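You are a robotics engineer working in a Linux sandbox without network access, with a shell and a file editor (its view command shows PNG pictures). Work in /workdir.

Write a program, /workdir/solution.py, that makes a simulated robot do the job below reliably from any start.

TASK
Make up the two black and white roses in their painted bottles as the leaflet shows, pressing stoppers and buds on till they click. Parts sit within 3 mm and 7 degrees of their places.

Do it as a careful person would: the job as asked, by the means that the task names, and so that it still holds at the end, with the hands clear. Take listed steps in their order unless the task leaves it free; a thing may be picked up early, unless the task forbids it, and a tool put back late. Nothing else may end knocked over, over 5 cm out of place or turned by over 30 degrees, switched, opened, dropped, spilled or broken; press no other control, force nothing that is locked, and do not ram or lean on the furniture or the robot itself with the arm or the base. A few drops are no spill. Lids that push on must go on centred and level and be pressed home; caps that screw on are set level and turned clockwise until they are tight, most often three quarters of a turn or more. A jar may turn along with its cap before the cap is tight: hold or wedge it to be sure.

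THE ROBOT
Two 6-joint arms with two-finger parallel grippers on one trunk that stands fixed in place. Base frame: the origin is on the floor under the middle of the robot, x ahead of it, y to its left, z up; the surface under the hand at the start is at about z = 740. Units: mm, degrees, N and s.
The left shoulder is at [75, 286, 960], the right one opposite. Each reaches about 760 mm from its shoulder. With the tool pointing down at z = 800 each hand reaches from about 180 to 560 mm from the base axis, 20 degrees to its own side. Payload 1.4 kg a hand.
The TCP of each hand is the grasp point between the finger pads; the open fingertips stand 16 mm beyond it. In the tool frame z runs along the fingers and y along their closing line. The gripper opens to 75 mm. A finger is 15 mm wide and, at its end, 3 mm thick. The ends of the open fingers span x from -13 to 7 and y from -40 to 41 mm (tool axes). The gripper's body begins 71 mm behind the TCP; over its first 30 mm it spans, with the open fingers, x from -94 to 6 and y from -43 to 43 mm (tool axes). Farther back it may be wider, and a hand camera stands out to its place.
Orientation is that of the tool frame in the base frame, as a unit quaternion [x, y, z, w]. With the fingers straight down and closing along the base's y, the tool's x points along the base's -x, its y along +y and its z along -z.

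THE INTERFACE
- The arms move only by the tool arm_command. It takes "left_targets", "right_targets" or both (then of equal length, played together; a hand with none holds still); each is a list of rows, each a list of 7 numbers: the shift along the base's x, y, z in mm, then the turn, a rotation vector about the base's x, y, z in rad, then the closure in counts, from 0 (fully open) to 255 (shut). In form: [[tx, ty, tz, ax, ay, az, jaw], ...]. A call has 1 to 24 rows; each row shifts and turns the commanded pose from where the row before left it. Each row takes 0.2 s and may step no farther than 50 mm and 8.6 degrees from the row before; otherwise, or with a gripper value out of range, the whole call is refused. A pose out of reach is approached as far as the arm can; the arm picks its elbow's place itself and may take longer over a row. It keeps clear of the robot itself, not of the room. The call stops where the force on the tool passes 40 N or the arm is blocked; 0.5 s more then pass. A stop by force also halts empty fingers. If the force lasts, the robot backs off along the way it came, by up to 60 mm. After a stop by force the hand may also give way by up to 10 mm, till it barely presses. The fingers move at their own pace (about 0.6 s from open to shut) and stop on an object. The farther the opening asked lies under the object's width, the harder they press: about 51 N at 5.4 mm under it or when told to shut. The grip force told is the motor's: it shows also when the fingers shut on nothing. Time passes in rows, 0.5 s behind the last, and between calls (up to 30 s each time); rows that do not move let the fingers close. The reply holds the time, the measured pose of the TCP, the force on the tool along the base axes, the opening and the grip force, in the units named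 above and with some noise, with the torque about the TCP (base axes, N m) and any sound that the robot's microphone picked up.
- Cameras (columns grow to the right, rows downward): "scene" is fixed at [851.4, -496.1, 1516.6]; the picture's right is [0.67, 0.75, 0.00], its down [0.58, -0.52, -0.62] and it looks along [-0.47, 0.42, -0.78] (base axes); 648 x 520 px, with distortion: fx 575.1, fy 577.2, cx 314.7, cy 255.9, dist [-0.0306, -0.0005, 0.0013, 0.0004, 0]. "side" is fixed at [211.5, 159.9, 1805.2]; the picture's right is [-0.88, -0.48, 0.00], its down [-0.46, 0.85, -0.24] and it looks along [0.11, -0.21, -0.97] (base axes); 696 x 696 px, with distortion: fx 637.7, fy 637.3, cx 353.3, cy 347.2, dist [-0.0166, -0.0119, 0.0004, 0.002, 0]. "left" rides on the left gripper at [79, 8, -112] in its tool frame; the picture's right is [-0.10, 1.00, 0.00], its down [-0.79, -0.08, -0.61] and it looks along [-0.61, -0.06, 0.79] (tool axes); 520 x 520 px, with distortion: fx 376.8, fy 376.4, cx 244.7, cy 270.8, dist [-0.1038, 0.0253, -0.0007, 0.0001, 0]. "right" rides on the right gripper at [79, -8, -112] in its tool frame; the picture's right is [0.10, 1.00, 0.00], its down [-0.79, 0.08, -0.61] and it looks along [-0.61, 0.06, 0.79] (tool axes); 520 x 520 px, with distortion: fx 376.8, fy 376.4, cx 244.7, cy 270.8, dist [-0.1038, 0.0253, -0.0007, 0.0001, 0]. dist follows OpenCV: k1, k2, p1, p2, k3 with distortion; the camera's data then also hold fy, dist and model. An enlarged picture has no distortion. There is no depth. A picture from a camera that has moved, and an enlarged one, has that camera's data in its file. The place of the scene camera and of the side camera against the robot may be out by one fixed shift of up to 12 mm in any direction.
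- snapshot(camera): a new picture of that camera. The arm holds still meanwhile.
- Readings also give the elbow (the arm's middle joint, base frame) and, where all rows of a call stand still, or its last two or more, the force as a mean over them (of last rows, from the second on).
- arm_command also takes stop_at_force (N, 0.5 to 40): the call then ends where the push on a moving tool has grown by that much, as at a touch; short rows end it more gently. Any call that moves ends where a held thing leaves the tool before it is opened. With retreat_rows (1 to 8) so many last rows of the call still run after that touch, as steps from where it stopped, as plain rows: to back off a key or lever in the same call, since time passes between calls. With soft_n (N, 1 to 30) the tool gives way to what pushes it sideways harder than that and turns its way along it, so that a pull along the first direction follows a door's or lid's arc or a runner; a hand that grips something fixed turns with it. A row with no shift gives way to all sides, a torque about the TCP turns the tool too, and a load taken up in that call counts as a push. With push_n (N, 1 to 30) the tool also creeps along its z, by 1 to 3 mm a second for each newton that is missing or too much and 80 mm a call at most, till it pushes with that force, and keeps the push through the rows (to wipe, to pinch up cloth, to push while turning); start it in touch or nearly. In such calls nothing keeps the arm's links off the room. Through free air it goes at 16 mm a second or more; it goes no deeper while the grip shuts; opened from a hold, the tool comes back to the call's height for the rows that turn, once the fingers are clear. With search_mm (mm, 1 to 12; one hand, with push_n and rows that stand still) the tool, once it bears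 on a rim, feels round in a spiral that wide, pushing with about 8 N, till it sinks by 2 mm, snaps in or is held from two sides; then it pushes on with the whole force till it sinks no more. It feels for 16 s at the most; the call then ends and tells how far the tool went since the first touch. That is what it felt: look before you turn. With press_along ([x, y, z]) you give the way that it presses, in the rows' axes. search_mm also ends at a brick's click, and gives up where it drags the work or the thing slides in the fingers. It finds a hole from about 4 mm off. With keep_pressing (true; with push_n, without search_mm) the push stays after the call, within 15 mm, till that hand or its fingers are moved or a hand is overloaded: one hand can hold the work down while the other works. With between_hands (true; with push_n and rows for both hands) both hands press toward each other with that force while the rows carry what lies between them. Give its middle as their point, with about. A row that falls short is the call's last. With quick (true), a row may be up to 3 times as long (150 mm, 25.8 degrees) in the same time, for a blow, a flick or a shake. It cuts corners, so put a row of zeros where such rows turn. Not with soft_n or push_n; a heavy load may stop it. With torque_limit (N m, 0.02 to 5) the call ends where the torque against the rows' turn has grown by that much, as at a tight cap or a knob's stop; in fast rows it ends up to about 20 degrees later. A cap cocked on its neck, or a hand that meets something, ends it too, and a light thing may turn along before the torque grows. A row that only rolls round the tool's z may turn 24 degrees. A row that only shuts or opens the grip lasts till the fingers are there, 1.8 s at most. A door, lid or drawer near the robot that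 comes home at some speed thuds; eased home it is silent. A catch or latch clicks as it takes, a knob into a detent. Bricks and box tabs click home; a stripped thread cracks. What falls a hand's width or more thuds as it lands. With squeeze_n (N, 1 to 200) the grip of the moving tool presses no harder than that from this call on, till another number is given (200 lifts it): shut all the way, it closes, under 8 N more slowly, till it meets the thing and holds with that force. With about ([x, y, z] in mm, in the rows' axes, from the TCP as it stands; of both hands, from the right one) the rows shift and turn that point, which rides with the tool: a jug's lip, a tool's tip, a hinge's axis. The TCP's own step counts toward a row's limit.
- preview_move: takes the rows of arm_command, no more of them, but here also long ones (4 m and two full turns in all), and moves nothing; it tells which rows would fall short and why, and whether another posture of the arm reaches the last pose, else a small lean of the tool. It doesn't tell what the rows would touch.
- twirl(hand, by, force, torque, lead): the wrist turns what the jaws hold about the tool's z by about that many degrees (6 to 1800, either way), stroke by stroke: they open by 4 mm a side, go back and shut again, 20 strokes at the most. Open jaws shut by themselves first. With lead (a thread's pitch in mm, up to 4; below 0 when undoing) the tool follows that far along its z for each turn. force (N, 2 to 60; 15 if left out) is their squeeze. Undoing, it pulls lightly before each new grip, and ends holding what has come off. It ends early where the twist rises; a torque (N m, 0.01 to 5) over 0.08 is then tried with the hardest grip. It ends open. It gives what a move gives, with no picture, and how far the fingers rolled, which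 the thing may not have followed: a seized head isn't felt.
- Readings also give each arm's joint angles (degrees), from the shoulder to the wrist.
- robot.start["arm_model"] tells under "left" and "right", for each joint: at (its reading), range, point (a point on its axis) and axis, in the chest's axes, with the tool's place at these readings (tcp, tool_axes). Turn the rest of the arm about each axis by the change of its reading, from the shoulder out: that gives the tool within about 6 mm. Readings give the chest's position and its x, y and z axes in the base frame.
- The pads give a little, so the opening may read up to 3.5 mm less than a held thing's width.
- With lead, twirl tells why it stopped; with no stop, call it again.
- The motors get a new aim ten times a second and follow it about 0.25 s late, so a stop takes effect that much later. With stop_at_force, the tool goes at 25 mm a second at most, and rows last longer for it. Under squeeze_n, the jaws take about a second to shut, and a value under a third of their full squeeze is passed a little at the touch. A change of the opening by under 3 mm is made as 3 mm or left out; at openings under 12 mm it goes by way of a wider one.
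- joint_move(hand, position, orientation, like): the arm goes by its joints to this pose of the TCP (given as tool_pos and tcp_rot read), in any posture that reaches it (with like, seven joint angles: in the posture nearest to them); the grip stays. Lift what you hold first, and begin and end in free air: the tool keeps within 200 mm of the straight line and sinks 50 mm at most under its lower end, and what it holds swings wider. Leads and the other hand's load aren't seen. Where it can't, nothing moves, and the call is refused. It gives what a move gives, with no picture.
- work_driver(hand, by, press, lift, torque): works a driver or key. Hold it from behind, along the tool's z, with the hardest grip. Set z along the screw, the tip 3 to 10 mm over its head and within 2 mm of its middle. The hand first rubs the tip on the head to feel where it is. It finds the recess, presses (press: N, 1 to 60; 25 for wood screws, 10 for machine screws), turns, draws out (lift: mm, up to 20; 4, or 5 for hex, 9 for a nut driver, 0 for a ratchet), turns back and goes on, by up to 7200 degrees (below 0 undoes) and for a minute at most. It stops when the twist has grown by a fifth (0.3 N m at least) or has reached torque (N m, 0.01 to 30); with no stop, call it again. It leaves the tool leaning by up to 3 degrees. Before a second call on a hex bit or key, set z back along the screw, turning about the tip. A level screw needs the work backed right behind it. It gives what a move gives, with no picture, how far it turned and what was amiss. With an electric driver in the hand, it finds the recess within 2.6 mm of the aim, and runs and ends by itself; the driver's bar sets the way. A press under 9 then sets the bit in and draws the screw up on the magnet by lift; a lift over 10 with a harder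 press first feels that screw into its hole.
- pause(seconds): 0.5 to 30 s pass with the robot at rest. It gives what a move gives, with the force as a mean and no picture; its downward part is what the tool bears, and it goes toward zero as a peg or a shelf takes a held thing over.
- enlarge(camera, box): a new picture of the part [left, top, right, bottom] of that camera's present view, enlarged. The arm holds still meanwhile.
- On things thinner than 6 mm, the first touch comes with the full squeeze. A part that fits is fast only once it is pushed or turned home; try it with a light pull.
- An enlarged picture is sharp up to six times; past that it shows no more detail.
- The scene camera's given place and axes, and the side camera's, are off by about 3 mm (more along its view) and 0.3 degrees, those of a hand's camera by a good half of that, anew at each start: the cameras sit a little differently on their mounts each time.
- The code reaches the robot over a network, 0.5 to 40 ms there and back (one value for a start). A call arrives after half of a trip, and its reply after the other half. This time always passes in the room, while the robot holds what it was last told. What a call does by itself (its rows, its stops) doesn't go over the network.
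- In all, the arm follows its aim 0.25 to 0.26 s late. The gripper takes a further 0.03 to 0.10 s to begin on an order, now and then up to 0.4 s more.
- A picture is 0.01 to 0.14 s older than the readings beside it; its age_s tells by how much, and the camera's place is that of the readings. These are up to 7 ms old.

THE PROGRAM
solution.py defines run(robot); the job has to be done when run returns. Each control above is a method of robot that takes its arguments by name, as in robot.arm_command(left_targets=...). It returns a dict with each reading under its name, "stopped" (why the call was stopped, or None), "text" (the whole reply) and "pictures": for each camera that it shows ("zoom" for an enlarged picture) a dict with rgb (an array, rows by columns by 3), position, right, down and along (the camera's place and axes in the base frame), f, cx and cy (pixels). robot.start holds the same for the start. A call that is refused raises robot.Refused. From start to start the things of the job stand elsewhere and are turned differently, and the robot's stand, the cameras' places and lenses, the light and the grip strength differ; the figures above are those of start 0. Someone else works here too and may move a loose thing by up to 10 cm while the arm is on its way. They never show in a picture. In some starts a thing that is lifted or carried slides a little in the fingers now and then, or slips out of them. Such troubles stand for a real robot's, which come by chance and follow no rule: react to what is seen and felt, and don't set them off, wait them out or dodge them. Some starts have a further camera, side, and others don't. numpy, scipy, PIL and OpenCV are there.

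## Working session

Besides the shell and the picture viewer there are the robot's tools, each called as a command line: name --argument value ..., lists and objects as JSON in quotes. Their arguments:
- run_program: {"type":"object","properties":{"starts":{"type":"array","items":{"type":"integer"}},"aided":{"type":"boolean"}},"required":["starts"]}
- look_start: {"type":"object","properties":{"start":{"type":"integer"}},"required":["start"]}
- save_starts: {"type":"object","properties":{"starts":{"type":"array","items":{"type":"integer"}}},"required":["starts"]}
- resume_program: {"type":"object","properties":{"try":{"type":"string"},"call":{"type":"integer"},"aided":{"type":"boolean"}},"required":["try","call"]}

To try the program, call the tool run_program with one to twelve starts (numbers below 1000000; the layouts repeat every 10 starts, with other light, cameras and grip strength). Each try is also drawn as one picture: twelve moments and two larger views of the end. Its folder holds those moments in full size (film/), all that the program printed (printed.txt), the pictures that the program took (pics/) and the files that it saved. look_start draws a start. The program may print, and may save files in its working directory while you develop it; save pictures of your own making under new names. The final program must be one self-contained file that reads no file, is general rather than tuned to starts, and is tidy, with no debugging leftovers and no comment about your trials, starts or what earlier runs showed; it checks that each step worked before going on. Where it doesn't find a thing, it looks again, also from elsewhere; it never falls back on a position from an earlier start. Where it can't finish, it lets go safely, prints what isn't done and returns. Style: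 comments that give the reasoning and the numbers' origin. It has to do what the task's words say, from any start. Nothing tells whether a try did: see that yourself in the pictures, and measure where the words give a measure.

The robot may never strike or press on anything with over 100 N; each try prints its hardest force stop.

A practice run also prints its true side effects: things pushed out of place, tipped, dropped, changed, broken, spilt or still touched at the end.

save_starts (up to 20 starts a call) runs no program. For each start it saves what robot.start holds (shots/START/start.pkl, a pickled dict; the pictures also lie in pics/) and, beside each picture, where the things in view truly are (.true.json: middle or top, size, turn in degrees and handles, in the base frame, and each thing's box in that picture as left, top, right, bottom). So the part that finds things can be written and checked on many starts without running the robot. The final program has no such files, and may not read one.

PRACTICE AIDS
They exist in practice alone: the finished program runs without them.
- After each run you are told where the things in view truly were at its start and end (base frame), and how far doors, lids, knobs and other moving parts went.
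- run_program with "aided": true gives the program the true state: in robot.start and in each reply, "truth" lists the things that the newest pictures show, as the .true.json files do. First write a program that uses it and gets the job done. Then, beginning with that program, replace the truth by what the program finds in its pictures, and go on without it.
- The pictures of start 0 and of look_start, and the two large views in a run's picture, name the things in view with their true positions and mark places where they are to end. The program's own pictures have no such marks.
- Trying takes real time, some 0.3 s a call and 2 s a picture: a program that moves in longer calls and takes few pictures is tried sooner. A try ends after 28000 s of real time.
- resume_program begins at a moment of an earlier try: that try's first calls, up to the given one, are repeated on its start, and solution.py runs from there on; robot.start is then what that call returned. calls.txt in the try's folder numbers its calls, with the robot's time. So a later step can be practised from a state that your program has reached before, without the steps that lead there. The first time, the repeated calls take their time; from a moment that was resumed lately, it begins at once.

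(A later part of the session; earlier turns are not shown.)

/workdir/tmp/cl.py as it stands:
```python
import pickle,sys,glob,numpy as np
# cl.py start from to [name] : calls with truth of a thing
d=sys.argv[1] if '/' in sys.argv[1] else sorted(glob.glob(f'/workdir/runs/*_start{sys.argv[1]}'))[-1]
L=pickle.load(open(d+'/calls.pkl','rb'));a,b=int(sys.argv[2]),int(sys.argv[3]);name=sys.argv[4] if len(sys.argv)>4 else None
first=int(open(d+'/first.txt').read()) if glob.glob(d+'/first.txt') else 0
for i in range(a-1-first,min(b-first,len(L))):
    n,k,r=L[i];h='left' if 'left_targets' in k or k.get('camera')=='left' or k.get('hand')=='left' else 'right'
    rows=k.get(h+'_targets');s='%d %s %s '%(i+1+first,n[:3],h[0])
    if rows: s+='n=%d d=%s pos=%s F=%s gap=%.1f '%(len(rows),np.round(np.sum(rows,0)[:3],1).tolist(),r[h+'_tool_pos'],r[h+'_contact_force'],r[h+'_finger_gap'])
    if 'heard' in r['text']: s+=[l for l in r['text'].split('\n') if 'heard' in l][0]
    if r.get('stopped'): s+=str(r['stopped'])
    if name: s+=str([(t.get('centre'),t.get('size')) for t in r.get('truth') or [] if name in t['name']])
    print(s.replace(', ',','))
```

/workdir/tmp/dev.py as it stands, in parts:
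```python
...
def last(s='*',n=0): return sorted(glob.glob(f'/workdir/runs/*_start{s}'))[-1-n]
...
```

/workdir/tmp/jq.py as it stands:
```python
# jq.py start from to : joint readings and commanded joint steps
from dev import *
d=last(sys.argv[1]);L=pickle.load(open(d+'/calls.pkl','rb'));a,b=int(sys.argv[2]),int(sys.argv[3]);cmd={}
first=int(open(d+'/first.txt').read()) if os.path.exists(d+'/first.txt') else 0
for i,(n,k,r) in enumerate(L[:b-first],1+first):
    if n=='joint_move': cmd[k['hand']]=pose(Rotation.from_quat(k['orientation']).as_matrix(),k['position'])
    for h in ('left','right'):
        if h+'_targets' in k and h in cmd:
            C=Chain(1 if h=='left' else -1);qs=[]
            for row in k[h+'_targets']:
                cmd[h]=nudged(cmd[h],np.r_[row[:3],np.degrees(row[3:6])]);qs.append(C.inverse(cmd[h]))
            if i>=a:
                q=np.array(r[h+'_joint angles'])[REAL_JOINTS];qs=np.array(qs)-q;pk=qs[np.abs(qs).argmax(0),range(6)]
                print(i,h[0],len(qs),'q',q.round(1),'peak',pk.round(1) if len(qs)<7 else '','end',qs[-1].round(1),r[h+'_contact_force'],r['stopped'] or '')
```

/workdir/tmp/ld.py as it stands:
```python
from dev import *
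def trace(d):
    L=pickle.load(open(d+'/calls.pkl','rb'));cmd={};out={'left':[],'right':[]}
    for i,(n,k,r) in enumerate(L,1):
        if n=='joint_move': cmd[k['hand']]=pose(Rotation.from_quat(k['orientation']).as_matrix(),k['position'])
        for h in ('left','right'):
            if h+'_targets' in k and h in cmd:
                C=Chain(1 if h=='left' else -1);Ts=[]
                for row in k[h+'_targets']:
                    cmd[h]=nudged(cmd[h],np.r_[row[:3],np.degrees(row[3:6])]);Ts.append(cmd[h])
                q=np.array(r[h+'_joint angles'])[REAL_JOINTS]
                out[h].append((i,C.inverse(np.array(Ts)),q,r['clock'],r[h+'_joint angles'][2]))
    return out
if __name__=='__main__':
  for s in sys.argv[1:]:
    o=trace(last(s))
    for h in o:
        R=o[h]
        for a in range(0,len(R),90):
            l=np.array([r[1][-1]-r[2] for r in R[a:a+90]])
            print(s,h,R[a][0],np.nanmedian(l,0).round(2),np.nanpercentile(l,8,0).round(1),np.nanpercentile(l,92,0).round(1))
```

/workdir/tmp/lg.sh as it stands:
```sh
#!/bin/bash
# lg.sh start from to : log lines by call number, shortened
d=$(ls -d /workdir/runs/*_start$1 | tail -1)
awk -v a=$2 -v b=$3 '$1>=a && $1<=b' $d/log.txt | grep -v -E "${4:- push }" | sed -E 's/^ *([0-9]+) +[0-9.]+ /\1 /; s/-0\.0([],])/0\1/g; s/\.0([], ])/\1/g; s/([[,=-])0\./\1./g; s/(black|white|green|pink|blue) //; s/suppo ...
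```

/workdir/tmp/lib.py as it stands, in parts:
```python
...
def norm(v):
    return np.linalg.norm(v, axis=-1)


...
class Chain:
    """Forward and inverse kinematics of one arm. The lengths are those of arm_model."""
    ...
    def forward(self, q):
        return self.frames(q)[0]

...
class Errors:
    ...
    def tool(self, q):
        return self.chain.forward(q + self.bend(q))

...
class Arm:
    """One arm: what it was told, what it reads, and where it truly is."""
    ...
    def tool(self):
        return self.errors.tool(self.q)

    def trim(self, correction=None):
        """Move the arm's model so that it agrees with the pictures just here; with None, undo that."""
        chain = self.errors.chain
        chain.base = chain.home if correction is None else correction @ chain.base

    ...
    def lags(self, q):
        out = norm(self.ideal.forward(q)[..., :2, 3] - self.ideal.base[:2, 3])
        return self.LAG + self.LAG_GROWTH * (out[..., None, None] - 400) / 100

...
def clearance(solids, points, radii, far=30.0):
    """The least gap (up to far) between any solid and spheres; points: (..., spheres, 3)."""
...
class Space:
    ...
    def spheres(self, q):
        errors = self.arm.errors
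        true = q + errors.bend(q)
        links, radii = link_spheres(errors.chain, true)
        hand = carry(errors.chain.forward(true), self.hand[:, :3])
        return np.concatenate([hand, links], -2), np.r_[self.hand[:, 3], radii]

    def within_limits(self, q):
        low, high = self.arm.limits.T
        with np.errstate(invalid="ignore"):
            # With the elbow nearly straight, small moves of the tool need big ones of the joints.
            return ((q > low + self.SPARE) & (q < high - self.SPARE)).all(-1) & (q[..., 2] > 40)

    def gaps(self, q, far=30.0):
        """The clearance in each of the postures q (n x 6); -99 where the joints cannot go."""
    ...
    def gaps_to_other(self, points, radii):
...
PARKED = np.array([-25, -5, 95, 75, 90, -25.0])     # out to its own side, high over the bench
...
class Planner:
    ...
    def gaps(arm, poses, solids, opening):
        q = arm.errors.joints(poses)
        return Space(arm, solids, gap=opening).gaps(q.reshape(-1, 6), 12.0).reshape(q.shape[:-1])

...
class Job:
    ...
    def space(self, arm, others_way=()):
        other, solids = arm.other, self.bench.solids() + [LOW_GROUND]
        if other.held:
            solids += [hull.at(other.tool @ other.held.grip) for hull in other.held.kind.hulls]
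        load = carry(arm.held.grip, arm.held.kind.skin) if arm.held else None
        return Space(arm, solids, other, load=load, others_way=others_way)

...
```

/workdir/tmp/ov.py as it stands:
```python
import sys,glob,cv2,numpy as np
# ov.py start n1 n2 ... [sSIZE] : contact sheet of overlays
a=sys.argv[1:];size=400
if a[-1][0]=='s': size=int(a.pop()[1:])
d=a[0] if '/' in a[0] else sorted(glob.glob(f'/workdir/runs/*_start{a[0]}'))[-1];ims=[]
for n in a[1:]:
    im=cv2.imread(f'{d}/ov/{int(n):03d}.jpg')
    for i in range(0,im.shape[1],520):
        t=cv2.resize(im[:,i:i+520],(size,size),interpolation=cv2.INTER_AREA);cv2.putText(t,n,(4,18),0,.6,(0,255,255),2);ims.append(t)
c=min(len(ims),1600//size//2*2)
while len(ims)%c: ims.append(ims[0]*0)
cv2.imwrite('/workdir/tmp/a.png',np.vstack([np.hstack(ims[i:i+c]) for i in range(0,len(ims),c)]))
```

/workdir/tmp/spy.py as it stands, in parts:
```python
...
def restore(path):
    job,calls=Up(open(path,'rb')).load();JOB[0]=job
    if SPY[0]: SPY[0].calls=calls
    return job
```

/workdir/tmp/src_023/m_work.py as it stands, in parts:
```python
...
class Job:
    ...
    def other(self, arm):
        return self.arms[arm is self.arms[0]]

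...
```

```bash
cd /workdir && tmp/lg.sh 55 225 620 | cut -c1-190 | grep -v -E "^[0-9]+ (lined|grip|approach|at grasp|shut|inspect)"; 
```

```text
228 settled ok=True miss=[-.5,.3,-.5,0,-.3,-.8] 
230 compare bottle S[[.71,.74],[.66,.71]] V[[.37,.35],[.26,.22]] fits=1 moved=[-.1,0,0,0,.1,0] host=[-.1,.2,0,0,0,0] slip=[-.1,-.1,0] #19
232 dipped force=[.3,0,1.5] off=[-1.5,-.1,-1.8,-.4,.2,0] passed=True 
239 settled ok=True miss=[-.2,-.1,.1,-.2,-.1,-.1] 
241 compare bottle S[[.63,.74],[.58,.7]] V[[.16,.25],[.23,.19]] fits=1 moved=[0,0,0,0,0,0] host=[.2,-.1,.1,0,0,0] slip=[-.1,0,-.2] #20
247 settled ok=True miss=[0,-.2,-.4,-.5,-.5,.6] 
249 compare bottle S[[.68,.72],[.55,.72]] V[[.15,.25],[.24,.18]] fits=1 moved=[.1,0,0,0,0,0] host=[-.2,.2,0,0,0,0] slip=[0,0,0] #21
251 settled ok=True miss=[-.1,0,-.4,-.4,-.4,.2] 
253 compare bottle S[[.66,.71],[.6,.72]] V[[.15,.24],[.23,.18]] fits=1 moved=[0,.1,0,0,0,0] host=[0,-.1,0,0,0,0] slip=[.1,.1,.1] #22
256 dipped force=[-1.2,-.7,1.2] off=[-.9,-.1,-10,-.5,.1,0] passed=True 
258 down force=[.6,1.1,.8] off=[-.9,-.8,2.1,-.3,0,-.1] 
264 compare bottle S[[.55,.71],[.65,.73]] V[[.47,.19],[.42,.47]] fits=1 moved=[-.3,-.9,1.6,0,.4,.9] host=[.5,-.4,.5,0,0,.1] slip=[.1,-.1,.4] #23
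264 check bottle off=[-.8,-.6,1.1,0,.4,0] tilt=.3 
264 attempt stopper stem 
271 plan stopper stem arm=left pitch=-20.8 width=5.9 opening=21.9 drop=.5 cost=7.3 goal=[487.5,97.9,862.2] tilt=.2 
286 compare stopper stem S[[.79,.77],[.7,.6]] V[[.21,.24],[.39,.41]] fits=1 moved=[.5,.2,.6,.8,.8,-.1] host=[.8,2.2,-.8,.1,-.3,0] slip=[-1.9,-1.6,-1.5] #27
302 settled ok=False miss=[-.6,-.3,-.5,-.4,.6,.1] 
304 compare stopper stem S[[.76,.75],[.64,.6]] V[[.21,.23],[.39,.34]] fits=1 moved=[0,0,.1,0,0,0] host=[-.3,-1,-.1,.1,0,0] slip=[-.1,0,0] #28
305 dipped force=[-4,1.5,-.3] off=[-.9,1.3,-4.1,-.1,1.5,0] passed=True 
307 down force=[7.6,-2.6,2.1] off=[.3,.9,2.1,-.2,0,0] 
314 landed off=[.7,-.7,1.8,-.7,-.1,-.4] gap=5.1 
314 press levers=[1,456.8,299.9,48.3,-.1,-1.1] q=[25.5,36.2,72,52.3,93.1,7.1] 
332 cut short why=stopped in row 2 (left hand): the arm was blocked; the commanded pose is now the measured one force=[0,-.7,6.6] 
334 pressed off=[-.5,-.2,1,-.2,.1,-.5] gap=5.1 clicks=0 
338 landed off=[.7,1,.7,-.3,.2,0] gap=5.1 
338 press levers=[1,456.8,298.4,46.8,.2,-1.3] q=[25.5,36.6,71.5,52.8,93.4,7] 
357 pressed off=[-.7,-.3,.8,.5,.1,.2] gap=5.1 clicks=0 
362 landed off=[.1,0,.7,.6,.1,.9] gap=5.1 
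362 press levers=[1,456.8,297.1,45.4,-4.2,-.1] q=[26.1,37,70.9,53.4,94.6,8] 
380 cut short why=stopped in row 2 (left hand): the arm was blocked; the commanded pose is now the measured one force=[.5,-1,6.8] 
382 pressed off=[-1,-.5,.9,.6,.2,.8] gap=5.1 clicks=0 
389 compare stopper stem S[[.76,.74],[.6,.69]] V[[.48,.48],[.35,.35]] fits=1 moved=[-.2,-.3,.2,0,.3,2.2] host=[-.2,-.3,.4,0,.1,0] slip=[-1.8,-.9,-1] #29
389 check stopper stem off=[.1,-.1,-.2,0,.1,0] tilt=.3 
389 attempt stopper stem 
396 plan stopper stem arm=right pitch=-27.4 width=5.9 opening=21.9 drop=.5 cost=10.7 goal=[487,-7.5,842.7] tilt=.3 
412 replan drop=.5 cost=.6 goal=[487,-7.5,842.7] slid=[13.9,.3,8.2,-.2,3.1,.1] 
418 compare stopper stem S[[.75,.79],[.67,.62]] V[[.31,.29],[.47,.44]] fits=1 moved=[-1.6,-.9,1,-.8,1.3,0] host=[-.6,-.4,-.5,.2,-.2,0] slip=[-.7,-.2,.3] #33
433 settled ok=True miss=[.1,.1,.7,.2,-.5,-.8] 
435 compare stopper stem S[[.75,.69],[.56,.56]] V[[.32,.3],[.38,.34]] fits=1 moved=[-.3,-.1,.1,0,.1,0] host=[-.1,-.1,.6,0,0,0] slip=[-1.1,-.2,.3] #34
439 dipped force=[.9,-.5,2.3] off=[-3.5,.4,-2.3,-.2,.2,0] passed=False 
445 compare stopper stem S[[.75,.77],[.59,.59]] V[[.32,.3],[.38,.42]] fits=1 moved=[-.4,-.3,.4,0,-.1,-.3] host=[-.4,.1,.4,.2,-.2,0] slip=[-.2,-.1,.2] #35
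460 settled ok=False miss=[-.6,.4,-2.5,-.6,-.3,.4] 
462 compare stopper stem S[[.75,.75],[.6,.58]] V[[.31,.31],[.39,.35]] fits=2 moved=[.5,.2,-.2,.1,-.1,-.2] host=[-1,2.6,-1,-.2,-.5,0] slip=[-.2,-.8,1.3] #36
477 settled ok=False miss=[0,1.3,-1.7,1,.2,-.4] 
479 compare stopper stem S[[.76,.69],[.48,.52]] V[[.32,.31],[.37,.34]] fits=1 moved=[-.3,.1,.2,.2,.1,0] host=[1.1,-1.2,0,0,0,0] slip=[-.4,.4,-.5] #37
494 settled ok=False miss=[-1.8,.6,-8.8,.1,.1,.2] 
496 compare stopper stem S[[.77,.74],[.66,.8]] V[[.26,.24],[.29,.26]] fits=2 moved=[.9,.2,-.5,-.1,.1,0] host=[-.4,1.1,7.1,.2,.3,0] slip=[0,-.7,1.2] #38
512 settled ok=False miss=[.1,-.6,-1,.6,-1,1] 
514 compare stopper stem S[[.63,.6],[.06,.05]] V[[.31,.3],[.39,.35]] fits=2 moved=[0,0,-.1,0,-.1,0] host=[-.1,-.2,-.1,0,0,0] slip=[-.7,.4,-.5] #39
515 dipped force=[-1.8,-1.6,.4] off=[-4.2,-3.3,-5.1,.1,-.1,0] passed=True 
517 down force=[-7.7,-6,.9] off=[-4.4,-2.6,7.8,-.1,-.1,0] 
528 down force=[-4.8,-3.5,.2] off=[-2.3,-.7,8,.4,-.2,-.1] 
539 down force=[-3.7,-2.6,.6] off=[-2.3,3,8.1,.9,-.6,0] 
550 down force=[1.3,1,4.6] off=[-3.1,-2.4,7.9,-.1,-.1,-.7] 
555 compare stopper stem S[[.66,.53],[.12,.05]] V[[.32,.3],[.37,.42]] fits=2 moved=[-1.4,-.5,1.1,-.1,-.2,-.2] host=[-.6,-1.2,.9,.3,.1,0] slip=[0,-1.9,5.9] #40
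559 compare stopper stem S[[.67,.51,.37],[.12,.05,.04]] V[[.32,.31,.3],[.36,.41,.44]] fits=2 moved=[-3,-.1,1.2,-.1,0,-.2] host=[.7,.6,.6,.4,.3,0] slip=[-1,1.4,-.9] #41
563 compare stopper stem S[[.66,.52,.57,.52],[.14,.07,.02,.07]] V[[.32,.31,.3,.29],[.33,.42,.45,.43]] fits=2 moved=[-5.6,-.5,2.4,0,-.1,-.4] host=[-.1,.9,2.3,1.1,-.1,0] slip=[1.8,-.6,4] #42
568 compare stopper stem S[[.63,.51,.39,.3,.54],[.09,.02,.02,.06,.05]] V[[.32,.32,.3,.29,.34],[.38,.43,.44,.42,.42]] fits=2 moved=[-4.8,0,1,.1,0,-.2] host=[-2.9,-.3,-.6,-.1,-.1,0] slip=[-.4,
568 TROUBLE what=the stopper stem cannot be made out against the blue bottle 
569 attempt stopper stem 
570 replan drop=None cost=7.8 goal=[576.5,-128.6,749.8] slid=[2.2,-.2,-4,.4,4,.3] 
582 attempt stopper stem 
```

```bash
cd /workdir && python tmp/cl.py 55 396 516 "blue" | cut -c1-175 | awk 'NR<18 || (NR>36 && NR<50) || NR>80 || NR%4==0'; python tmp/ov.py 55 32 34 36 37 38 39 s300
```

```text
396 enl r []
397 arm r n=13 d=[-13.2,24.1,2.8] pos=[546.8,-188.1,853.2] F=[6.7,0.9,0.7] gap=21.8 []
398 enl r []
399 arm r n=10 d=[22.9,-10.3,-55.3] pos=[564.6,-193.6,811.1] F=[-7.3,-1.0,0.5] gap=21.8 []
400 arm r n=5 d=[-3.5,4.1,6.1] pos=[569.0,-192.3,809.7] F=[3.2,1.1,-0.6] gap=21.8 []
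401 arm r n=5 d=[5.3,2.9,5.3] pos=[572.6,-189.7,810.8] F=[4.6,1.0,-1.1] gap=21.8 []
402 arm r n=5 d=[0.8,-0.6,0.4] pos=[571.8,-190.7,810.0] F=[2.6,0.4,-1.1] gap=21.8 []
403 arm r n=5 d=[0.3,0.7,1.2] pos=[570.7,-190.0,808.8] F=[6.7,1.5,-0.7] gap=21.8 []
404 arm r n=7 d=[0.5,0.6,1.3] pos=[569.8,-189.9,804.2] F=[1.1,-0.7,-2.7] gap=21.8 []
405 arm r n=5 d=[-0.2,-1.0,-0.4] pos=[575.1,-189.7,823.6] F=[4.4,0.4,-0.1] gap=21.8 []
406 arm r n=5 d=[0.1,0.2,0.4] pos=[572.3,-190.3,812.8] F=[0.7,-0.2,-0.8] gap=21.8 []
407 arm r n=5 d=[-0.2,0.2,-0.4] pos=[571.4,-189.0,810.5] F=[2.2,0.8,-0.8] gap=21.8 []
408 arm r n=5 d=[0.3,-2.0,0.2] pos=[569.8,-190.6,805.3] F=[4.4,1.1,-1.1] gap=21.8 []
409 arm r n=5 d=[0.3,-1.7,0.3] pos=[575.0,-192.8,821.2] F=[-0.5,-0.6,-0.7] gap=21.8 []
410 arm r n=8 d=[0.0,0.0,0.0] pos=[574.8,-192.3,821.2] F=[3.2,0.0,0.5] gap=4.8 []
411 arm r n=10 d=[-0.7,-0.3,68.4] pos=[572.0,-193.7,871.3] F=[-1.8,-1.2,-2.3] gap=4.8 []
412 enl r []
415 arm l n=24 d=[122.8,-362.0,-157.7] pos=[413.1,66.1,888.3] F=[0.9,1.0,3.7] gap=21.1 []
419 arm r n=5 d=[1.6,-3.9,-20.8] pos=[480.1,-8.5,938.7] F=[4.5,5.0,2.7] gap=4.8 []
423 arm r n=5 d=[-0.0,0.6,0.5] pos=[484.4,-7.3,932.4] F=[2.1,1.5,-1.0] gap=4.8 []
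427 arm r n=5 d=[0.7,-0.9,0.8] pos=[483.5,-7.0,931.4] F=[1.7,2.4,-0.4] gap=4.8 []
431 arm r n=5 d=[0.2,-0.2,0.1] pos=[484.5,-7.6,933.5] F=[3.3,3.1,0.7] gap=4.8 []
432 arm r n=5 d=[-0.6,1.0,-0.0] pos=[483.7,-6.9,930.8] F=[2.0,2.0,-0.5] gap=4.8 []
433 arm r n=2 d=[0.0,0.0,0.0] pos=[483.6,-6.9,930.9] F=[3.1,2.1,-0.8] gap=4.8 []
434 enl r []
435 enl l []
436 arm r n=5 d=[-3.5,-2.7,-24.5] pos=[481.8,-8.0,927.0] F=[-0.8,-1.1,1.3] gap=4.8 []
437 arm r n=5 d=[-0.2,-0.1,-2.5] pos=[481.8,-7.7,926.8] F=[-0.8,-0.3,2.8] gap=4.8 []
438 arm r n=5 d=[-0.2,-0.2,-2.5] pos=[481.5,-7.3,926.1] F=[-1.0,-2.6,1.1] gap=4.8 []
439 arm r n=5 d=[-0.2,-0.2,-2.5] pos=[481.3,-7.5,925.3] F=[0.9,-0.5,2.3] gap=4.8 []
440 arm r n=3 d=[-1.1,1.9,23.2] pos=[480.8,-6.9,926.3] F=[5.0,3.5,-0.2] gap=4.8 []
441 arm r n=6 d=[5.0,-4.2,9.6] pos=[480.0,-11.1,932.8] F=[-4.1,-2.1,-3.9] gap=4.8 []
442 arm r n=3 d=[-6.1,1.2,-2.2] pos=[479.1,-10.0,934.0] F=[5.6,4.8,0.9] gap=4.8 []
443 arm l n=7 d=[5.0,-21.6,-15.1] pos=[412.8,41.7,872.6] F=[-3.8,2.3,0.7] gap=21.1 []
444 enl l []
447 arm r n=5 d=[2.5,1.1,4.2] pos=[483.2,-7.0,932.7] F=[3.2,1.5,-0.3] gap=4.8 []
451 arm r n=5 d=[1.1,-0.6,1.4] pos=[484.6,-6.8,932.4] F=[4.7,3.9,1.2] gap=4.8 []
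455 arm r n=3 d=[0.3,0.6,1.0] pos=[483.9,-6.8,948.5] F=[2.2,1.3,1.8] gap=4.8 []
459 arm r n=5 d=[0.1,-0.2,0.1] pos=[483.9,-6.9,928.3] F=[3.6,2.3,-1.6] gap=4.8 []
463 arm r n=5 d=[-6.4,0.8,-8.0] pos=[480.4,-6.9,939.2] F=[2.1,1.4,2.5] gap=4.8 []
467 arm r n=5 d=[-0.1,0.2,-0.1] pos=[481.5,-3.9,931.3] F=[0.5,0.5,-1.4] gap=4.8 []
471 arm r n=5 d=[-0.4,0.6,0.3] pos=[481.6,-5.2,932.3] F=[4.3,2.1,-0.7] gap=4.8 []
475 arm r n=5 d=[-0.1,0.2,-0.0] pos=[481.0,-5.4,930.6] F=[1.2,1.3,-2.1] gap=4.8 []
476 arm r n=7 d=[-0.1,0.1,-0.7] pos=[482.1,-3.5,928.1] F=[2.1,1.3,-1.9] gap=4.8 []
477 arm r n=2 d=[0.0,0.0,0.0] pos=[482.1,-3.5,928.3] F=[2.2,1.3,-1.5] gap=4.8 []
478 enl r []
479 enl l []
480 arm r n=5 d=[-1.8,-4.4,-6.7] pos=[483.5,-5.0,940.2] F=[0.9,1.9,1.5] gap=4.8 []
481 arm r n=5 d=[-0.2,0.3,0.3] pos=[483.6,-5.7,939.6] F=[-0.6,-0.8,0.8] gap=4.8 []
482 arm r n=5 d=[-0.1,0.3,0.1] pos=[481.3,-6.0,936.4] F=[3.2,1.9,0.7] gap=4.8 []
483 arm r n=5 d=[2.1,0.6,3.5] pos=[482.4,-6.4,936.2] F=[2.5,1.6,-0.5] gap=4.8 []
484 arm r n=5 d=[0.0,-0.1,-0.0] pos=[482.1,-5.7,932.9] F=[3.6,2.8,-0.2] gap=4.8 []
485 arm r n=5 d=[1.0,-1.3,0.4] pos=[484.3,-6.4,932.4] F=[2.6,1.3,0.4] gap=4.8 []
486 arm r n=7 d=[-0.3,0.4,-0.1] pos=[484.0,-5.8,932.3] F=[5.9,3.9,0.7] gap=4.8 []
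487 arm r n=7 d=[0.5,0.5,1.2] pos=[483.5,-6.3,924.0] F=[5.4,4.2,-0.6] gap=4.8 heard: snap[]
488 arm r n=5 d=[-0.1,-0.1,-0.2] pos=[483.2,-6.9,936.4] F=[0.8,1.3,-0.7] gap=4.8 []
489 arm r n=5 d=[-0.2,0.5,0.0] pos=[482.3,-6.3,923.9] F=[4.4,2.7,-1.5] gap=4.8 []
490 arm r n=5 d=[0.2,-0.6,0.1] pos=[483.5,-7.1,934.8] F=[1.9,0.7,-0.8] gap=4.8 []
491 arm r n=5 d=[-0.5,0.7,-0.1] pos=[482.3,-6.8,926.4] F=[4.4,3.6,-1.3] gap=4.8 []
492 arm r n=5 d=[-0.1,0.3,-0.2] pos=[482.6,-6.3,931.7] F=[3.4,2.6,-0.6] gap=4.8 []
493 arm r n=7 d=[0.3,-0.2,0.1] pos=[483.1,-5.4,921.3] F=[1.7,0.6,-2.7] gap=4.8 []
494 arm r n=2 d=[0.0,0.0,0.0] pos=[482.6,-5.6,921.2] F=[1.8,1.6,-1.9] gap=4.8 []
495 enl r []
496 enl l []
497 arm r n=5 d=[-3.3,-0.8,20.2] pos=[477.6,-10.0,937.2] F=[-0.4,-0.8,-4.0] gap=4.8 []
498 arm r n=5 d=[-1.0,-0.4,-17.9] pos=[477.0,-9.6,931.6] F=[1.5,1.1,-1.2] gap=4.8 []
499 arm r n=5 d=[-0.4,0.9,0.0] pos=[476.4,-8.4,931.8] F=[-1.9,-0.6,-3.0] gap=4.8 []
500 arm r n=5 d=[0.1,-1.5,-0.1] pos=[478.4,-7.8,941.5] F=[3.3,2.4,0.4] gap=4.8 []
501 arm r n=5 d=[0.3,0.2,0.3] pos=[478.9,-7.0,939.0] F=[4.7,3.4,-0.2] gap=4.8 []
502 arm r n=5 d=[1.9,0.7,3.3] pos=[480.7,-7.0,939.6] F=[2.1,0.2,-0.7] gap=4.8 []
503 arm r n=5 d=[-0.5,0.4,-0.3] pos=[479.7,-6.4,935.3] F=[5.7,3.4,1.1] gap=4.8 []
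504 arm r n=5 d=[0.7,0.6,0.4] pos=[482.0,-5.4,936.5] F=[4.5,4.0,0.2] gap=4.8 []
505 arm r n=3 d=[0.0,0.1,0.0] pos=[480.0,-6.4,935.8] F=[2.8,1.4,-1.1] gap=4.8 []
506 arm r n=5 d=[0.6,-1.0,0.1] pos=[482.3,-6.3,936.3] F=[3.9,3.9,-0.8] gap=4.8 []
507 arm r n=5 d=[0.1,1.1,0.2] pos=[480.7,-7.4,935.7] F=[4.0,2.1,-1.5] gap=4.8 []
508 arm r n=5 d=[-0.2,0.1,-0.1] pos=[481.5,-5.4,936.2] F=[1.5,0.5,-1.1] gap=4.8 []
509 arm r n=5 d=[0.5,0.0,0.2] pos=[481.6,-6.4,936.4] F=[3.1,2.3,-1.7] gap=4.8 []
510 arm r n=3 d=[-0.5,0.9,-0.1] pos=[480.9,-5.2,936.0] F=[3.1,1.6,-1.9] gap=4.8 []
511 arm r n=3 d=[0.1,-0.1,0.0] pos=[481.3,-6.1,936.1] F=[3.6,2.4,-1.2] gap=4.8 []
512 arm r n=2 d=[0.0,0.0,0.0] pos=[481.3,-6.1,936.2] F=[3.3,2.4,-0.4] gap=4.8 []
513 enl r []
514 enl l []
515 arm r n=5 d=[-4.3,-3.7,-24.5] pos=[477.7,-8.6,929.1] F=[-1.8,-1.6,0.4] gap=4.8 []
516 arm r n=3 d=[-2.6,-1.7,12.8] pos=[477.8,-8.8,929.8] F=[2.4,1.7,0.0] gap=4.8 []
```

View /workdir/tmp/a.png

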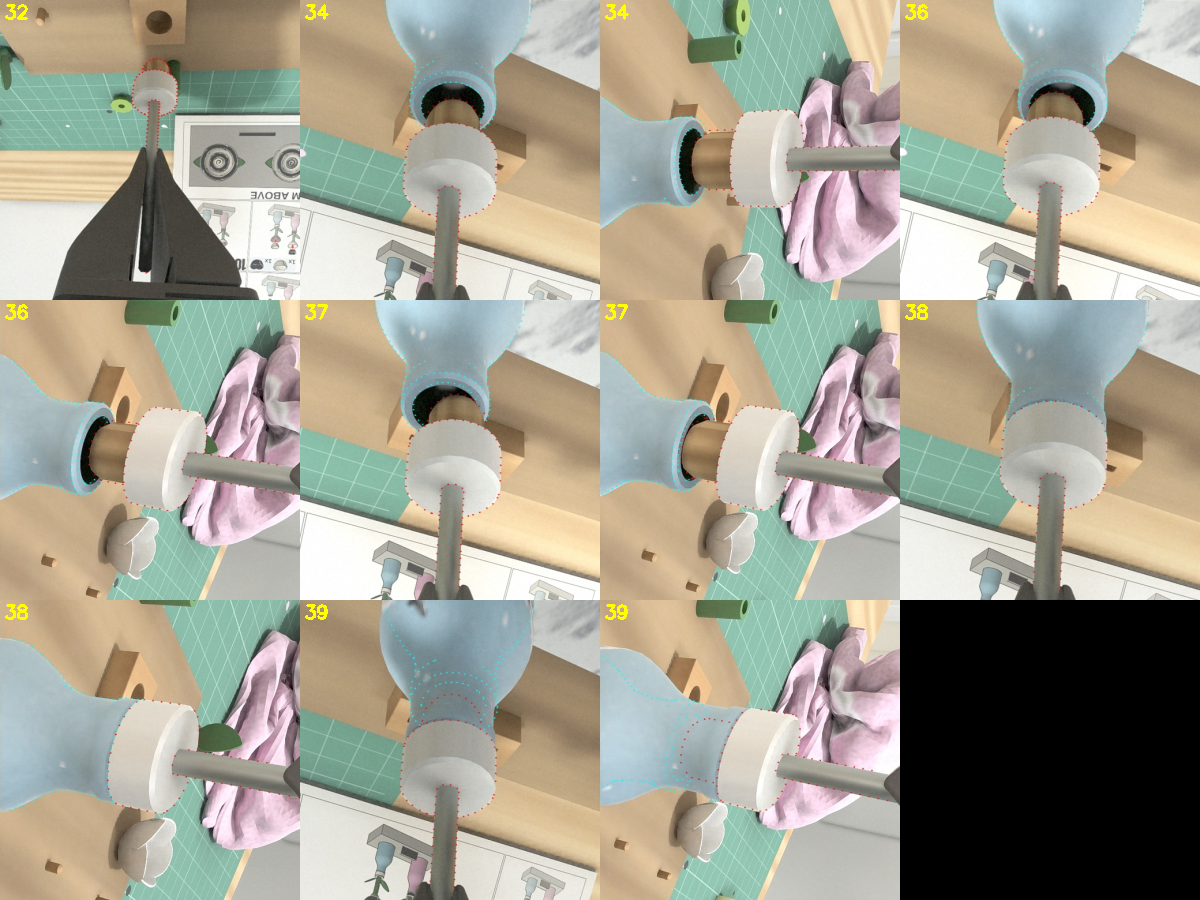

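```bash
cd /workdir/tmp && python jq.py 55 399 409 | cut -c1-130; python jq.py 55 480 494 | cut -c1-130
```

```text
399 r 10 q [ 14.5  47.5  78.1  28.7 103.2  19.8] peak  end [-0.4  2.7 -3.  -0.3 -0.1 -0.7] [-7.3, -1.0, 0.5] 
400 r 5 q [ 14.6  47.4  79.1  26.2 103.5  19.8] peak [ 0.1  2.1 -1.1  0.7  1.5 -1.5] end [ 0.1  0.6 -1.1  0.3 -0.  -0.1] [3.2, 1.1
401 r 5 q [ 14.7  47.3  79.2  25.2 103.   19.6] peak [ 0.   2.1 -1.2 -0.4 -0.8 -1.8] end [ 0.   0.3 -1.2  0.1 -0.  -0.1] [4.6, 1.0
402 r 5 q [ 14.6  47.3  79.4  25.1 103.   19. ] peak [ 0.1  2.4 -1.4  0.   0.1 -1. ] end [ 0.1  0.3 -1.4  0.   0.1 -0.1] [2.6, 0.4
403 r 5 q [ 14.6  47.3  79.7  25.  102.6  19. ] peak [ 0.1  2.6 -1.7  0.1 -1.3  0. ] end [ 0.1  0.1 -1.7  0.1  0.3  0. ] [6.7, 1.5
404 r 7 q [ 14.7  47.9  79.6  24.9 103.   20.3] peak  end [ 0.  -0.6 -1.6  0.2 -0.1 -0.4] [1.1, -0.7, -2.7] 
405 r 5 q [ 14.7  45.7  79.7  24.8 103.   19.2] peak [ 0.   2.  -1.7  0.3  0.  -1.1] end [ 0.   1.6 -1.7  0.3  0.  -0.2] [4.4, 0.4
406 r 5 q [ 14.6  46.9  79.6  24.9 103.   19.2] peak [ 0.1  3.  -1.6  0.2  0.   0. ] end [ 0.1  0.4 -1.6  0.2  0.   0. ] [0.7, -0.
407 r 5 q [ 14.8  47.1  79.6  24.9 102.8  19.3] peak [-0.1  3.2 -1.6  0.2 -1.1 -0.1] end [-0.1  0.2 -1.6  0.2  0.2 -0.1] [2.2, 0.8
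408 r 5 q [ 14.8  47.8  79.7  24.9 103.6  19.3] peak [-0.1  2.8 -1.7  0.2  0.7 -0.1] end [-0.1 -0.5 -1.7  0.2  0.1 -0.1] [4.4, 1.1
409 r 5 q [ 14.7  46.   79.6  24.9 104.1  19.3] peak [ 0.   1.5 -1.6  0.2  0.9 -0.1] end [ 0.   1.3 -1.6  0.2  0.1 -0.1] [-0.5, -0
480 r 5 q [ 37.2  34.8  71.7  40.9 101.   14.3] peak [ 0.  -1.7 -0.2 -0.   0.9 -1.2] end [ 0.   1.  -0.2 -0.   0.1 -0.5] [0.9, 1.9
481 r 5 q [ 37.2  34.8  71.7  41.  101.   13.8] peak [ 0.   2.5 -0.2 -0.1  0.  -1. ] end [ 0.   1.  -0.2 -0.1  0.   0.1] [-0.6, -0
482 r 5 q [ 37.2  34.8  72.3  40.9 101.   14.5] peak [ 0.   2.8 -0.8 -0.   0.   0.4] end [ 0.   1.  -0.8 -0.   0.  -0.2] [3.2, 1.9
483 r 5 q [ 37.2  34.9  72.3  40.7 101.3  14.2] peak [ 0.   2.8 -0.8 -1.   1.7 -2. ] end [ 0.   0.6 -0.8 -0.3 -0.   0.1] [2.5, 1.6
484 r 5 q [ 37.3  35.3  72.3  40.5 101.4  14.4] peak [-0.1  2.7 -0.8 -2.1 -0.1 -0.2] end [-0.1  0.2 -0.8 -0.1 -0.1 -0.2] [3.6, 2.8
485 r 5 q [ 37.3  35.4  72.3  40.2 101.9  14.4] peak [-0.1  2.9 -0.8 -1.8  0.8 -0.2] end [-0.1  0.1 -0.8  0.2 -0.  -0.2] [2.6, 1.3
486 r 7 q [ 37.3  35.3  72.5  40.  101.9  15.4] peak  end [-0.1  0.2 -1.   0.4 -0.  -0.5] [5.9, 3.9, 0.7] 
487 r 7 q [ 37.3  36.3  72.5  40.1 101.8  15.3] peak  end [-0.1 -0.9 -1.   0.1  0.1 -0.2] [5.4, 4.2, -0.6] 
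488 r 5 q [ 37.3  34.8  72.5  40.4 101.8  14.9] peak [-0.1 -0.7 -1.   1.8  0.1 -2.2] end [-0.1  0.6 -1.  -0.1  0.1  0.1] [0.8, 1.3
489 r 5 q [ 37.3  36.2  72.5  40.3 101.6  15. ] peak [-0.1  2.2 -1.  -1.8 -1.3 -0.1] end [-0.1 -0.8 -1.  -0.1  0.1 -0.1] [4.4, 2.7
490 r 5 q [ 37.2  35.   72.5  40.3 101.9  15. ] peak [ 0.  -0.8 -1.  -0.   1.7 -0.1] end [ 0.   0.4 -1.  -0.  -0.  -0.1] [1.9, 0.7
491 r 5 q [ 37.2  36.   72.5  40.4 101.5  15. ] peak [ 0.   2.3 -1.  -0.1 -1.3 -0.1] end [ 0.  -0.6 -1.  -0.1  0.1 -0.1] [4.4, 3.6
492 r 5 q [ 37.3  35.3  72.5  40.4 101.5  14.9] peak [-0.1 -1.  -1.  -1.9 -0.  -2.1] end [-0.1  0.1 -1.  -0.1 -0.  -0.1] [3.4, 2.6
493 r 7 q [ 37.3  36.6  72.5  39.9 101.5  14.4] peak  end [-0.1 -1.2 -1.   0.3 -0.  -0. ] [1.7, 0.6, -2.7] 
494 r 2 q [ 37.3  36.6  72.5  40.1 101.5  14.5] peak [-0.1 -1.2 -1.   0.1 -0.  -0.1] end [-0.1 -1.2 -1.   0.1 -0.  -0.1] [1.8, 1.6
```

```bash
cd /workdir/tmp && cat > lag.py <<'E'
from ld import *
class A: LAG=Arm.LAG;LAG_GROWTH=Arm.LAG_GROWTH;lags=Arm.lags
D=[]
for s in range(50,60):
    o=trace(last(s))
    for h in o:
        a=A();a.ideal=Chain(1 if h=='left' else -1);R=o[h]
        for p,r in zip(R,R[1:]):
            qs=r[1];q=r[2]
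            if len(qs)<6 or np.isnan(qs).any() or r[0]>900: continue
            mv=np.abs(np.diff(qs,axis=0)).max(1)>1e-3
            if mv[-2:].any() or not mv.any(): continue
            n=np.flatnonzero(mv)[-1]+1
            if n<3: continue
            st=np.diff(qs[n-2:n+1],axis=0)
            for j in range(6):
                if (st[:,j]*st[0,j]>0).all() and np.abs(st[:,j]).min()>0.15 and abs(qs[-1,j]-qs[0,j])>4:
                    w=int(st[-1,j]>0);D.append((s,h=='left',j,w,(qs[-1,j]-q[j])*(2*w-1),a.lags(q)[w,j],abs(st[-1,j]),norm(a.ideal.forward(q)[:2,3]-a.ideal.base[:2,3]),*q))
D=np.array(D,float);np.save('lag.npy',D)
for s in range(50,60):
  for h in (0,1):
    out=''
    for j in range(6):
        for w in (0,1):
            m=D[(D[:,0]==s)&(D[:,1]==h)&(D[:,2]==j)&(D[:,3]==w)];e=m[:,4]-m[:,5]
            out+=' %5.2f~%.2f'%(np.median(e),1.48*np.median(np.abs(e-np.median(e)))) if len(m)>2 else ' '*11
        out+=' |'
    print(s,h,out)
E
python lag.py
```

```text
50 0  -0.21~0.31 -0.29~0.27 | -0.29~0.47  0.05~0.37 |  0.12~0.65  0.07~0.40 | -0.04~0.36 -0.09~0.31 |  0.20~0.38  0.14~0.31 |  0.11~0.18 -0.05~0.21 |
50 1  -0.29~0.28 -0.22~0.25 |  0.04~0.34 -0.12~0.29 | -0.20~0.45  0.23~0.37 |  0.33~0.45 -0.13~0.42 | -0.12~0.16 -0.08~0.14 | -0.04~0.22  0.10~0.26 |
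51 0  -0.19~0.33 -0.51~0.20 | -0.20~0.38  0.00~0.25 |  0.25~0.48  0.19~0.25 |  0.24~0.43 -0.04~0.50 |  0.26~0.21 -0.02~0.27 | -0.05~0.19 -0.31~0.23 |
51 1  -0.19~0.19 -0.14~0.14 | -0.17~0.27 -0.07~0.26 |  0.24~0.72  0.16~0.37 |  0.09~0.55 -0.02~0.35 | -0.03~0.29  0.01~0.18 | -0.09~0.20 -0.15~0.18 |
52 0  -0.34~0.22 -0.46~0.25 | -0.13~0.15  0.03~0.20 |  0.16~0.31  0.00~0.21 | -0.10~0.27  0.15~0.46 |  0.18~0.15  0.16~0.22 | -0.01~0.11 -0.11~0.20 |
52 1  -0.14~0.09 -0.30~0.15 | -0.03~0.31  0.04~0.31 |  0.07~0.52 -0.05~0.37 |  0.12~0.53 -0.06~0.35 | -0.04~0.15 -0.12~0.16 | -0.04~0.10 -0.04~0.12 |
53 0  -0.23~0.39 -0.24~0.35 |  0.41~0.70 -0.59~0.75 | -1.08~1.19  0.66~0.70 |  0.03~0.73 -0.19~0.62 | -0.14~0.76  0.12~0.74 | -0.19~0.43 -0.23~0.42 |
53 1  -0.24~0.34 -0.33~0.22 |  0.10~0.25 -0.26~0.25 |  0.41~0.42 -0.10~0.24 |  0.30~0.40  0.25~0.33 |  0.31~0.64  0.29~0.52 | -0.13~0.20 -0.25~0.26 |
54 0  -0.33~0.28 -0.28~0.12 | -0.13~0.36 -0.13~0.32 | -0.09~0.55 -0.00~0.26 |  0.00~0.24 -0.02~0.38 | -0.02~0.17  0.03~0.14 |  0.06~0.11 -0.09~0.09 |
54 1  -0.21~0.24 -0.37~0.13 | -0.29~0.08 -0.09~0.34 |  0.06~0.44 -0.03~0.42 |  0.28~0.37  0.11~0.48 |  0.06~0.31  0.04~0.17 |  0.00~0.18  0.03~0.17 |
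55 0  -0.73~0.41 -0.26~0.28 | -0.88~0.62  0.72~0.60 |  0.32~0.80  0.09~0.50 |  0.92~0.65 -0.55~0.62 |  0.02~0.33  0.01~0.25 | -0.05~0.30 -0.32~0.56 |
55 1  -0.10~0.23 -0.28~0.28 | -0.21~0.40 -0.00~0.36 |  0.25~0.40 -0.04~0.31 |  0.01~0.37 -0.07~0.23 | -0.04~0.21 -0.00~0.23 |  0.03~0.19 -0.18~0.33 |
56 0  -0.24~0.37 -0.29~0.24 | -0.13~0.44  0.09~0.30 | -0.18~0.65  0.37~0.65 |  0.70~0.43 -0.17~0.58 |  0.09~0.26  0.27~0.24 | -0.16~0.39  0.05~0.28 |
56 1  -0.26~0.29 -0.21~0.23 | -0.00~0.22 -0.11~0.29 |  0.08~0.49  0.24~0.52 |  0.16~0.42 -0.02~0.29 |  0.01~0.25 -0.02~0.22 | -0.17~0.08 -0.01~0.30 |
57 0  -0.34~0.37 -0.27~0.20 |  0.17~0.17 -0.15~0.50 |  0.16~0.95  0.16~0.45 |  0.23~0.64  0.15~0.50 | -0.05~0.20 -0.04~0.33 | -0.08~0.34 -0.14~0.27 |
57 1  -0.12~0.26 -0.32~0.15 | -0.37~0.62 -0.00~0.42 |  0.43~0.58 -0.02~0.49 | -0.04~0.54  0.08~0.29 |  0.13~0.28  0.18~0.22 |  0.01~0.23 -0.04~0.19 |
58 0  -0.24~0.20 -0.32~0.16 |  0.11~0.40 -0.18~0.34 | -0.05~0.41  0.22~0.22 | -0.04~0.14  0.00~0.27 |  0.22~0.21  0.19~0.38 | -0.22~0.26 -0.11~0.33 |
58 1  -0.27~0.38 -0.26~0.22 |  0.29~0.18 -0.19~0.17 | -0.06~0.35  0.37~0.28 |  0.06~0.49 -0.01~0.36 | -0.04~0.20  0.03~0.25 | -0.05~0.28 -0.03~0.28 |
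59 0  -0.32~0.32 -0.24~0.26 |  0.01~0.19  0.03~0.22 |  0.06~0.32  0.18~0.29 |  0.24~0.48 -0.04~0.27 |  0.18~0.17  0.08~0.32 |  0.00~0.19  0.01~0.21 |
59 1  -0.30~0.19 -0.32~0.20 | -0.25~0.33  0.20~0.51 |  0.44~0.49 -0.21~0.57 | -0.12~0.63  0.13~0.39 |  0.19~0.37 -0.03~0.32 | -0.34~0.27  0.06~0.29 |
```

```bash
cd /workdir && tmp/lg.sh 52 140 300 | cut -c1-190; cat runs/025_start52/printed.txt | tail -5; ls runs/025_start52/ck runs/025_start52/film
```

```text
146 attempt bottle 
150 inspect bottle S[.74] moved=[-6.1,1.1,-1] tilt=90 #10
150 plan bottle arm=left pitch=-66 width=45.4 opening=61.4 drop=.5 cost=28.2 goal=[412.8,48.9,760.9] tilt=.1 
153 approach bottle S.82 V[.53] moved=[-1.2,.9,-1.1,-1.2,-.1,-.2] #11
162 at grasp miss=[-.8,-.1,-.3,.2,-.1,0] 
163 shut gap=44.4 grip=34.8 
165 grip bottle S[.76,.76] V[.4] moved=[1.9,-.6,-.6,0,.9,-.6] gap=44.4 #12
172 compare bottle S[[.66,.64],[.8,.74]] V[[.36,.39],[.16,.41]] fits=1 moved=[-1.7,-.3,-.5,-.4,1.6,-.3] host=[-.2,.3,0,.2,.4,-.1] slip=[-3.6,-1,-2] #13
180 settled ok=True miss=[-.6,-.1,-.5,-.3,1.1,-.3] 
182 compare bottle S[[.62,.62],[.72,.7]] V[[.31,.39],[.17,.31]] fits=1 moved=[.1,0,0,0,-.1,0] host=[-.1,.1,0,0,0,0] slip=[-.1,0,-.1] #14
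182 lined miss=[.3,-1.1,1.9,-.3,1.1,0] aim=[-.2,-.4,0] 
183 dipped force=[-.7,.6,1] off=[-1.6,.4,-3.6,.2,1.5,0] passed=True 
199 settled ok=False miss=[-.8,-.8,-.9,-.8,.6,.5] 
201 compare bottle S[[.61,.72],[.57,.69]] V[[.19,.24],[.16,.2]] fits=1 moved=[-.1,-.1,0,-.1,.1,0] host=[-.1,0,-.1,0,0,0] slip=[-.3,-.1,.3] #15
201 lined miss=[-.4,-1.5,.9,-.9,.6,0] aim=[-.6,-1.2,0] 
216 settled ok=False miss=[-.6,1.4,.9,.2,.4,-.2] 
218 compare bottle S[[.62,.7],[.56,.67]] V[[.2,.25],[.16,.28]] fits=1 moved=[.5,.2,0,.1,-.2,0] host=[-.1,0,0,0,0,0] slip=[.3,.1,0] #16
218 lined miss=[.4,1,2.5,.3,.2,0] aim=[-.3,2,0] 
233 settled ok=False miss=[.4,2.3,.4,.3,.5,-.1] 
235 compare bottle S[[.6,.72],[.58,.66]] V[[.19,.24],[.16,.28]] fits=1 moved=[-.5,-.3,0,-.2,.2,0] host=[.1,0,.1,0,0,0] slip=[-.4,-.1,.1] #17
235 lined miss=[.2,1.3,2,.1,.8,0] aim=[-.3,2.1,0] 
250 settled ok=False miss=[-.7,.1,-.5,.1,1.3,-.6] 
252 compare bottle S[[.6,.71],[.55,.68]] V[[.19,.24],[.17,.31]] fits=1 moved=[.2,.1,0,.1,-.2,0] host=[-.1,0,-.1,0,0,0] slip=[0,0,.2] #18
252 lined miss=[0,-.4,1.2,.1,1.1,0] aim=[-.3,.1,0] 
253 dipped force=[-.7,.5,1.6] off=[0,1.2,-9.4,.3,1.4,0] passed=True 
255 down force=[-.1,-.6,1.9] off=[-1.9,.1,-1,-.4,.9,0] 
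262 compare bottle S[[.59,.61],[.8,.68]] V[[.39,.31],[.15,.45]] fits=1 moved=[.9,1,.3,-.5,-.4,3.1] host=[1.2,.8,-.4,0,-.2,.1] slip=[1.5,.3,1.2] #19
262 check bottle off=[-.4,.2,.7,-.4,-.2,0] tilt=.6 
262 attempt bottle 
262 TROUBLE what=no free path for the left arm 
262 attempt bottle 
262 TROUBLE what=no free path for the left arm 
262 attempt bottle 
262 TROUBLE what=no free path for the left arm 
262 attempt bottle 
262 TROUBLE what=no free path for the left arm 
262 attempt bottle 
262 TROUBLE what=no free path for the left arm 
262 attempt bottle 
262 TROUBLE what=no free path for the left arm 
262 attempt bottle 
262 TROUBLE {'what': 'no free path for the left arm'}
trouble: no free path for the left arm
trouble: no free path for the left arm
trouble: no free path for the left arm
trouble: no free path for the left arm
KeyboardInterrupt too many troubles ['run2321', 'work2236', 'note2280'] 262
runs/025_start52/ck:
120.pkl
146.pkl
262.pkl
82.pkl

runs/025_start52/film:
00_0s.png
01_26s.png
02_46s.png
03_72s.png
04_97s.png
05_119s.png
06_181s.png
07_213s.png
08_268s.png
09_340s.png
10_399s.png
11_474s.png
```

```bash
cd /workdir/tmp && cat rf.py | head -30 | cut -c1-200; cat > t.py <<'E'
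from dev import *
job=restore('/workdir/runs/025_start52/ck/262.pkl');a=job.arms[0];a.trim()
print(a.q,a.other.q,a.gap,a.tool[:3,3],a.other.tool[:3,3]);sp=job.space(a)
print(sp.gaps(np.array([a.q,PARKED])))
P,r=sp.spheres(a.q[None])
for s in sp.solids:
    g=clearance([s],P,r,30)
    if g[0]<25: print(g,s.low,s.high)
print('other',sp.gaps_to_other(P,r),sp.within_limits(a.q))
E
python t.py
```

```text
# replay measure fits with perturbations
exec(open('/workdir/tmp/dev.py').read());exec(open('/workdir/tmp/fit_old.py').read())
_n=note
def note(tag,*a,**k):
    if tag=='slip': _n(tag,*a,**k)
def arms_of(d):
    s=pickle.load(open(d+'/survey.pkl','rb'));arms={n:FA(n) for n in('left','right')};balance_colours(arms.values(),[mkview(v,arms) for v in s['views']]);return arms
def scene(d,n,arms):
    o=pickle.load(open(f'{d}/ov/{n:03d}.pkl','rb'));b=Bench()
    for p,T in zip([b.base]+b.parts,o['T']): p.T=T
    b.board=b.base.T;part=b.parts[o['part']] if o['part'] is not None else None
    return o,b,part,[mkview(v,arms) for v in o['views']]
if __name__=='__main__':
  d=last(sys.argv[1]);arms=arms_of(d);ims=[]
  for n in map(int,sys.argv[2:]):
    o,b,part,views=scene(d,n,arms);host=part.host;part.grip=1
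    job=Job.__new__(Job);job.bench=b;arm=FA('x');arm.tool=o['tools'][views[0].arm.name=='right']
    T0,H0,V0=part.T,host.T,views[0].T;views[0].doubt,views[1].doubt=1.2,.1
    for F in (fit_old,fit):
        rng=np.random.default_rng(1);out=[];t=time.time()
        for k in range(8):
            part.T=nudged(T0,rng.normal(size=6)*[1,1,1,.7,1.5,.7]);host.T=nudged(H0,rng.normal(size=6)*[1,1,1,0,0,.1]);views[0].T=nudged(V0,rng.normal(size=6)*[.8,.8,.8,0,0,0])
            F([part,host],views,[job.grip_spread(arm,1),job.host_spread(host)],b.screens([host]),reach=6,starts=30 if F is fit_old else 14)
            out.append(np.r_[step_to(job.mouth_pose(part),part.T),part.supports,host.supports])
        out=np.array(out);med=np.median(out,0)
        print(n,F.__name__[:5].ljust(5),'med',med,'sd',out[:,:6].std(0),'bad',(np.abs(out[:,:2]-med[:2]).max(1)>.4).sum(),'%.1fs'%((time.time()-t)/8))
    ims+=[overlay(v,[part,host],[part,host]) for v in views]
  sheet([cv2.resize(i,(400,400)) for i in ims],cols=4)
[ 59.79  33.66 103.22  30.91 156.73  79.8 ] [ 26.62  60.92  46.21  64.27  45.51 -47.58] 66.4 [376.82  34.67 856.14] [452.91   2.03 852.28]
[15.89 30.  ]
[20.82] [389.69  26.79 761.42] [434.71  71.9  850.77]
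[15.97] [ 200. -900.  600.] [1300.  900.  777.]
other [15.89] True
```

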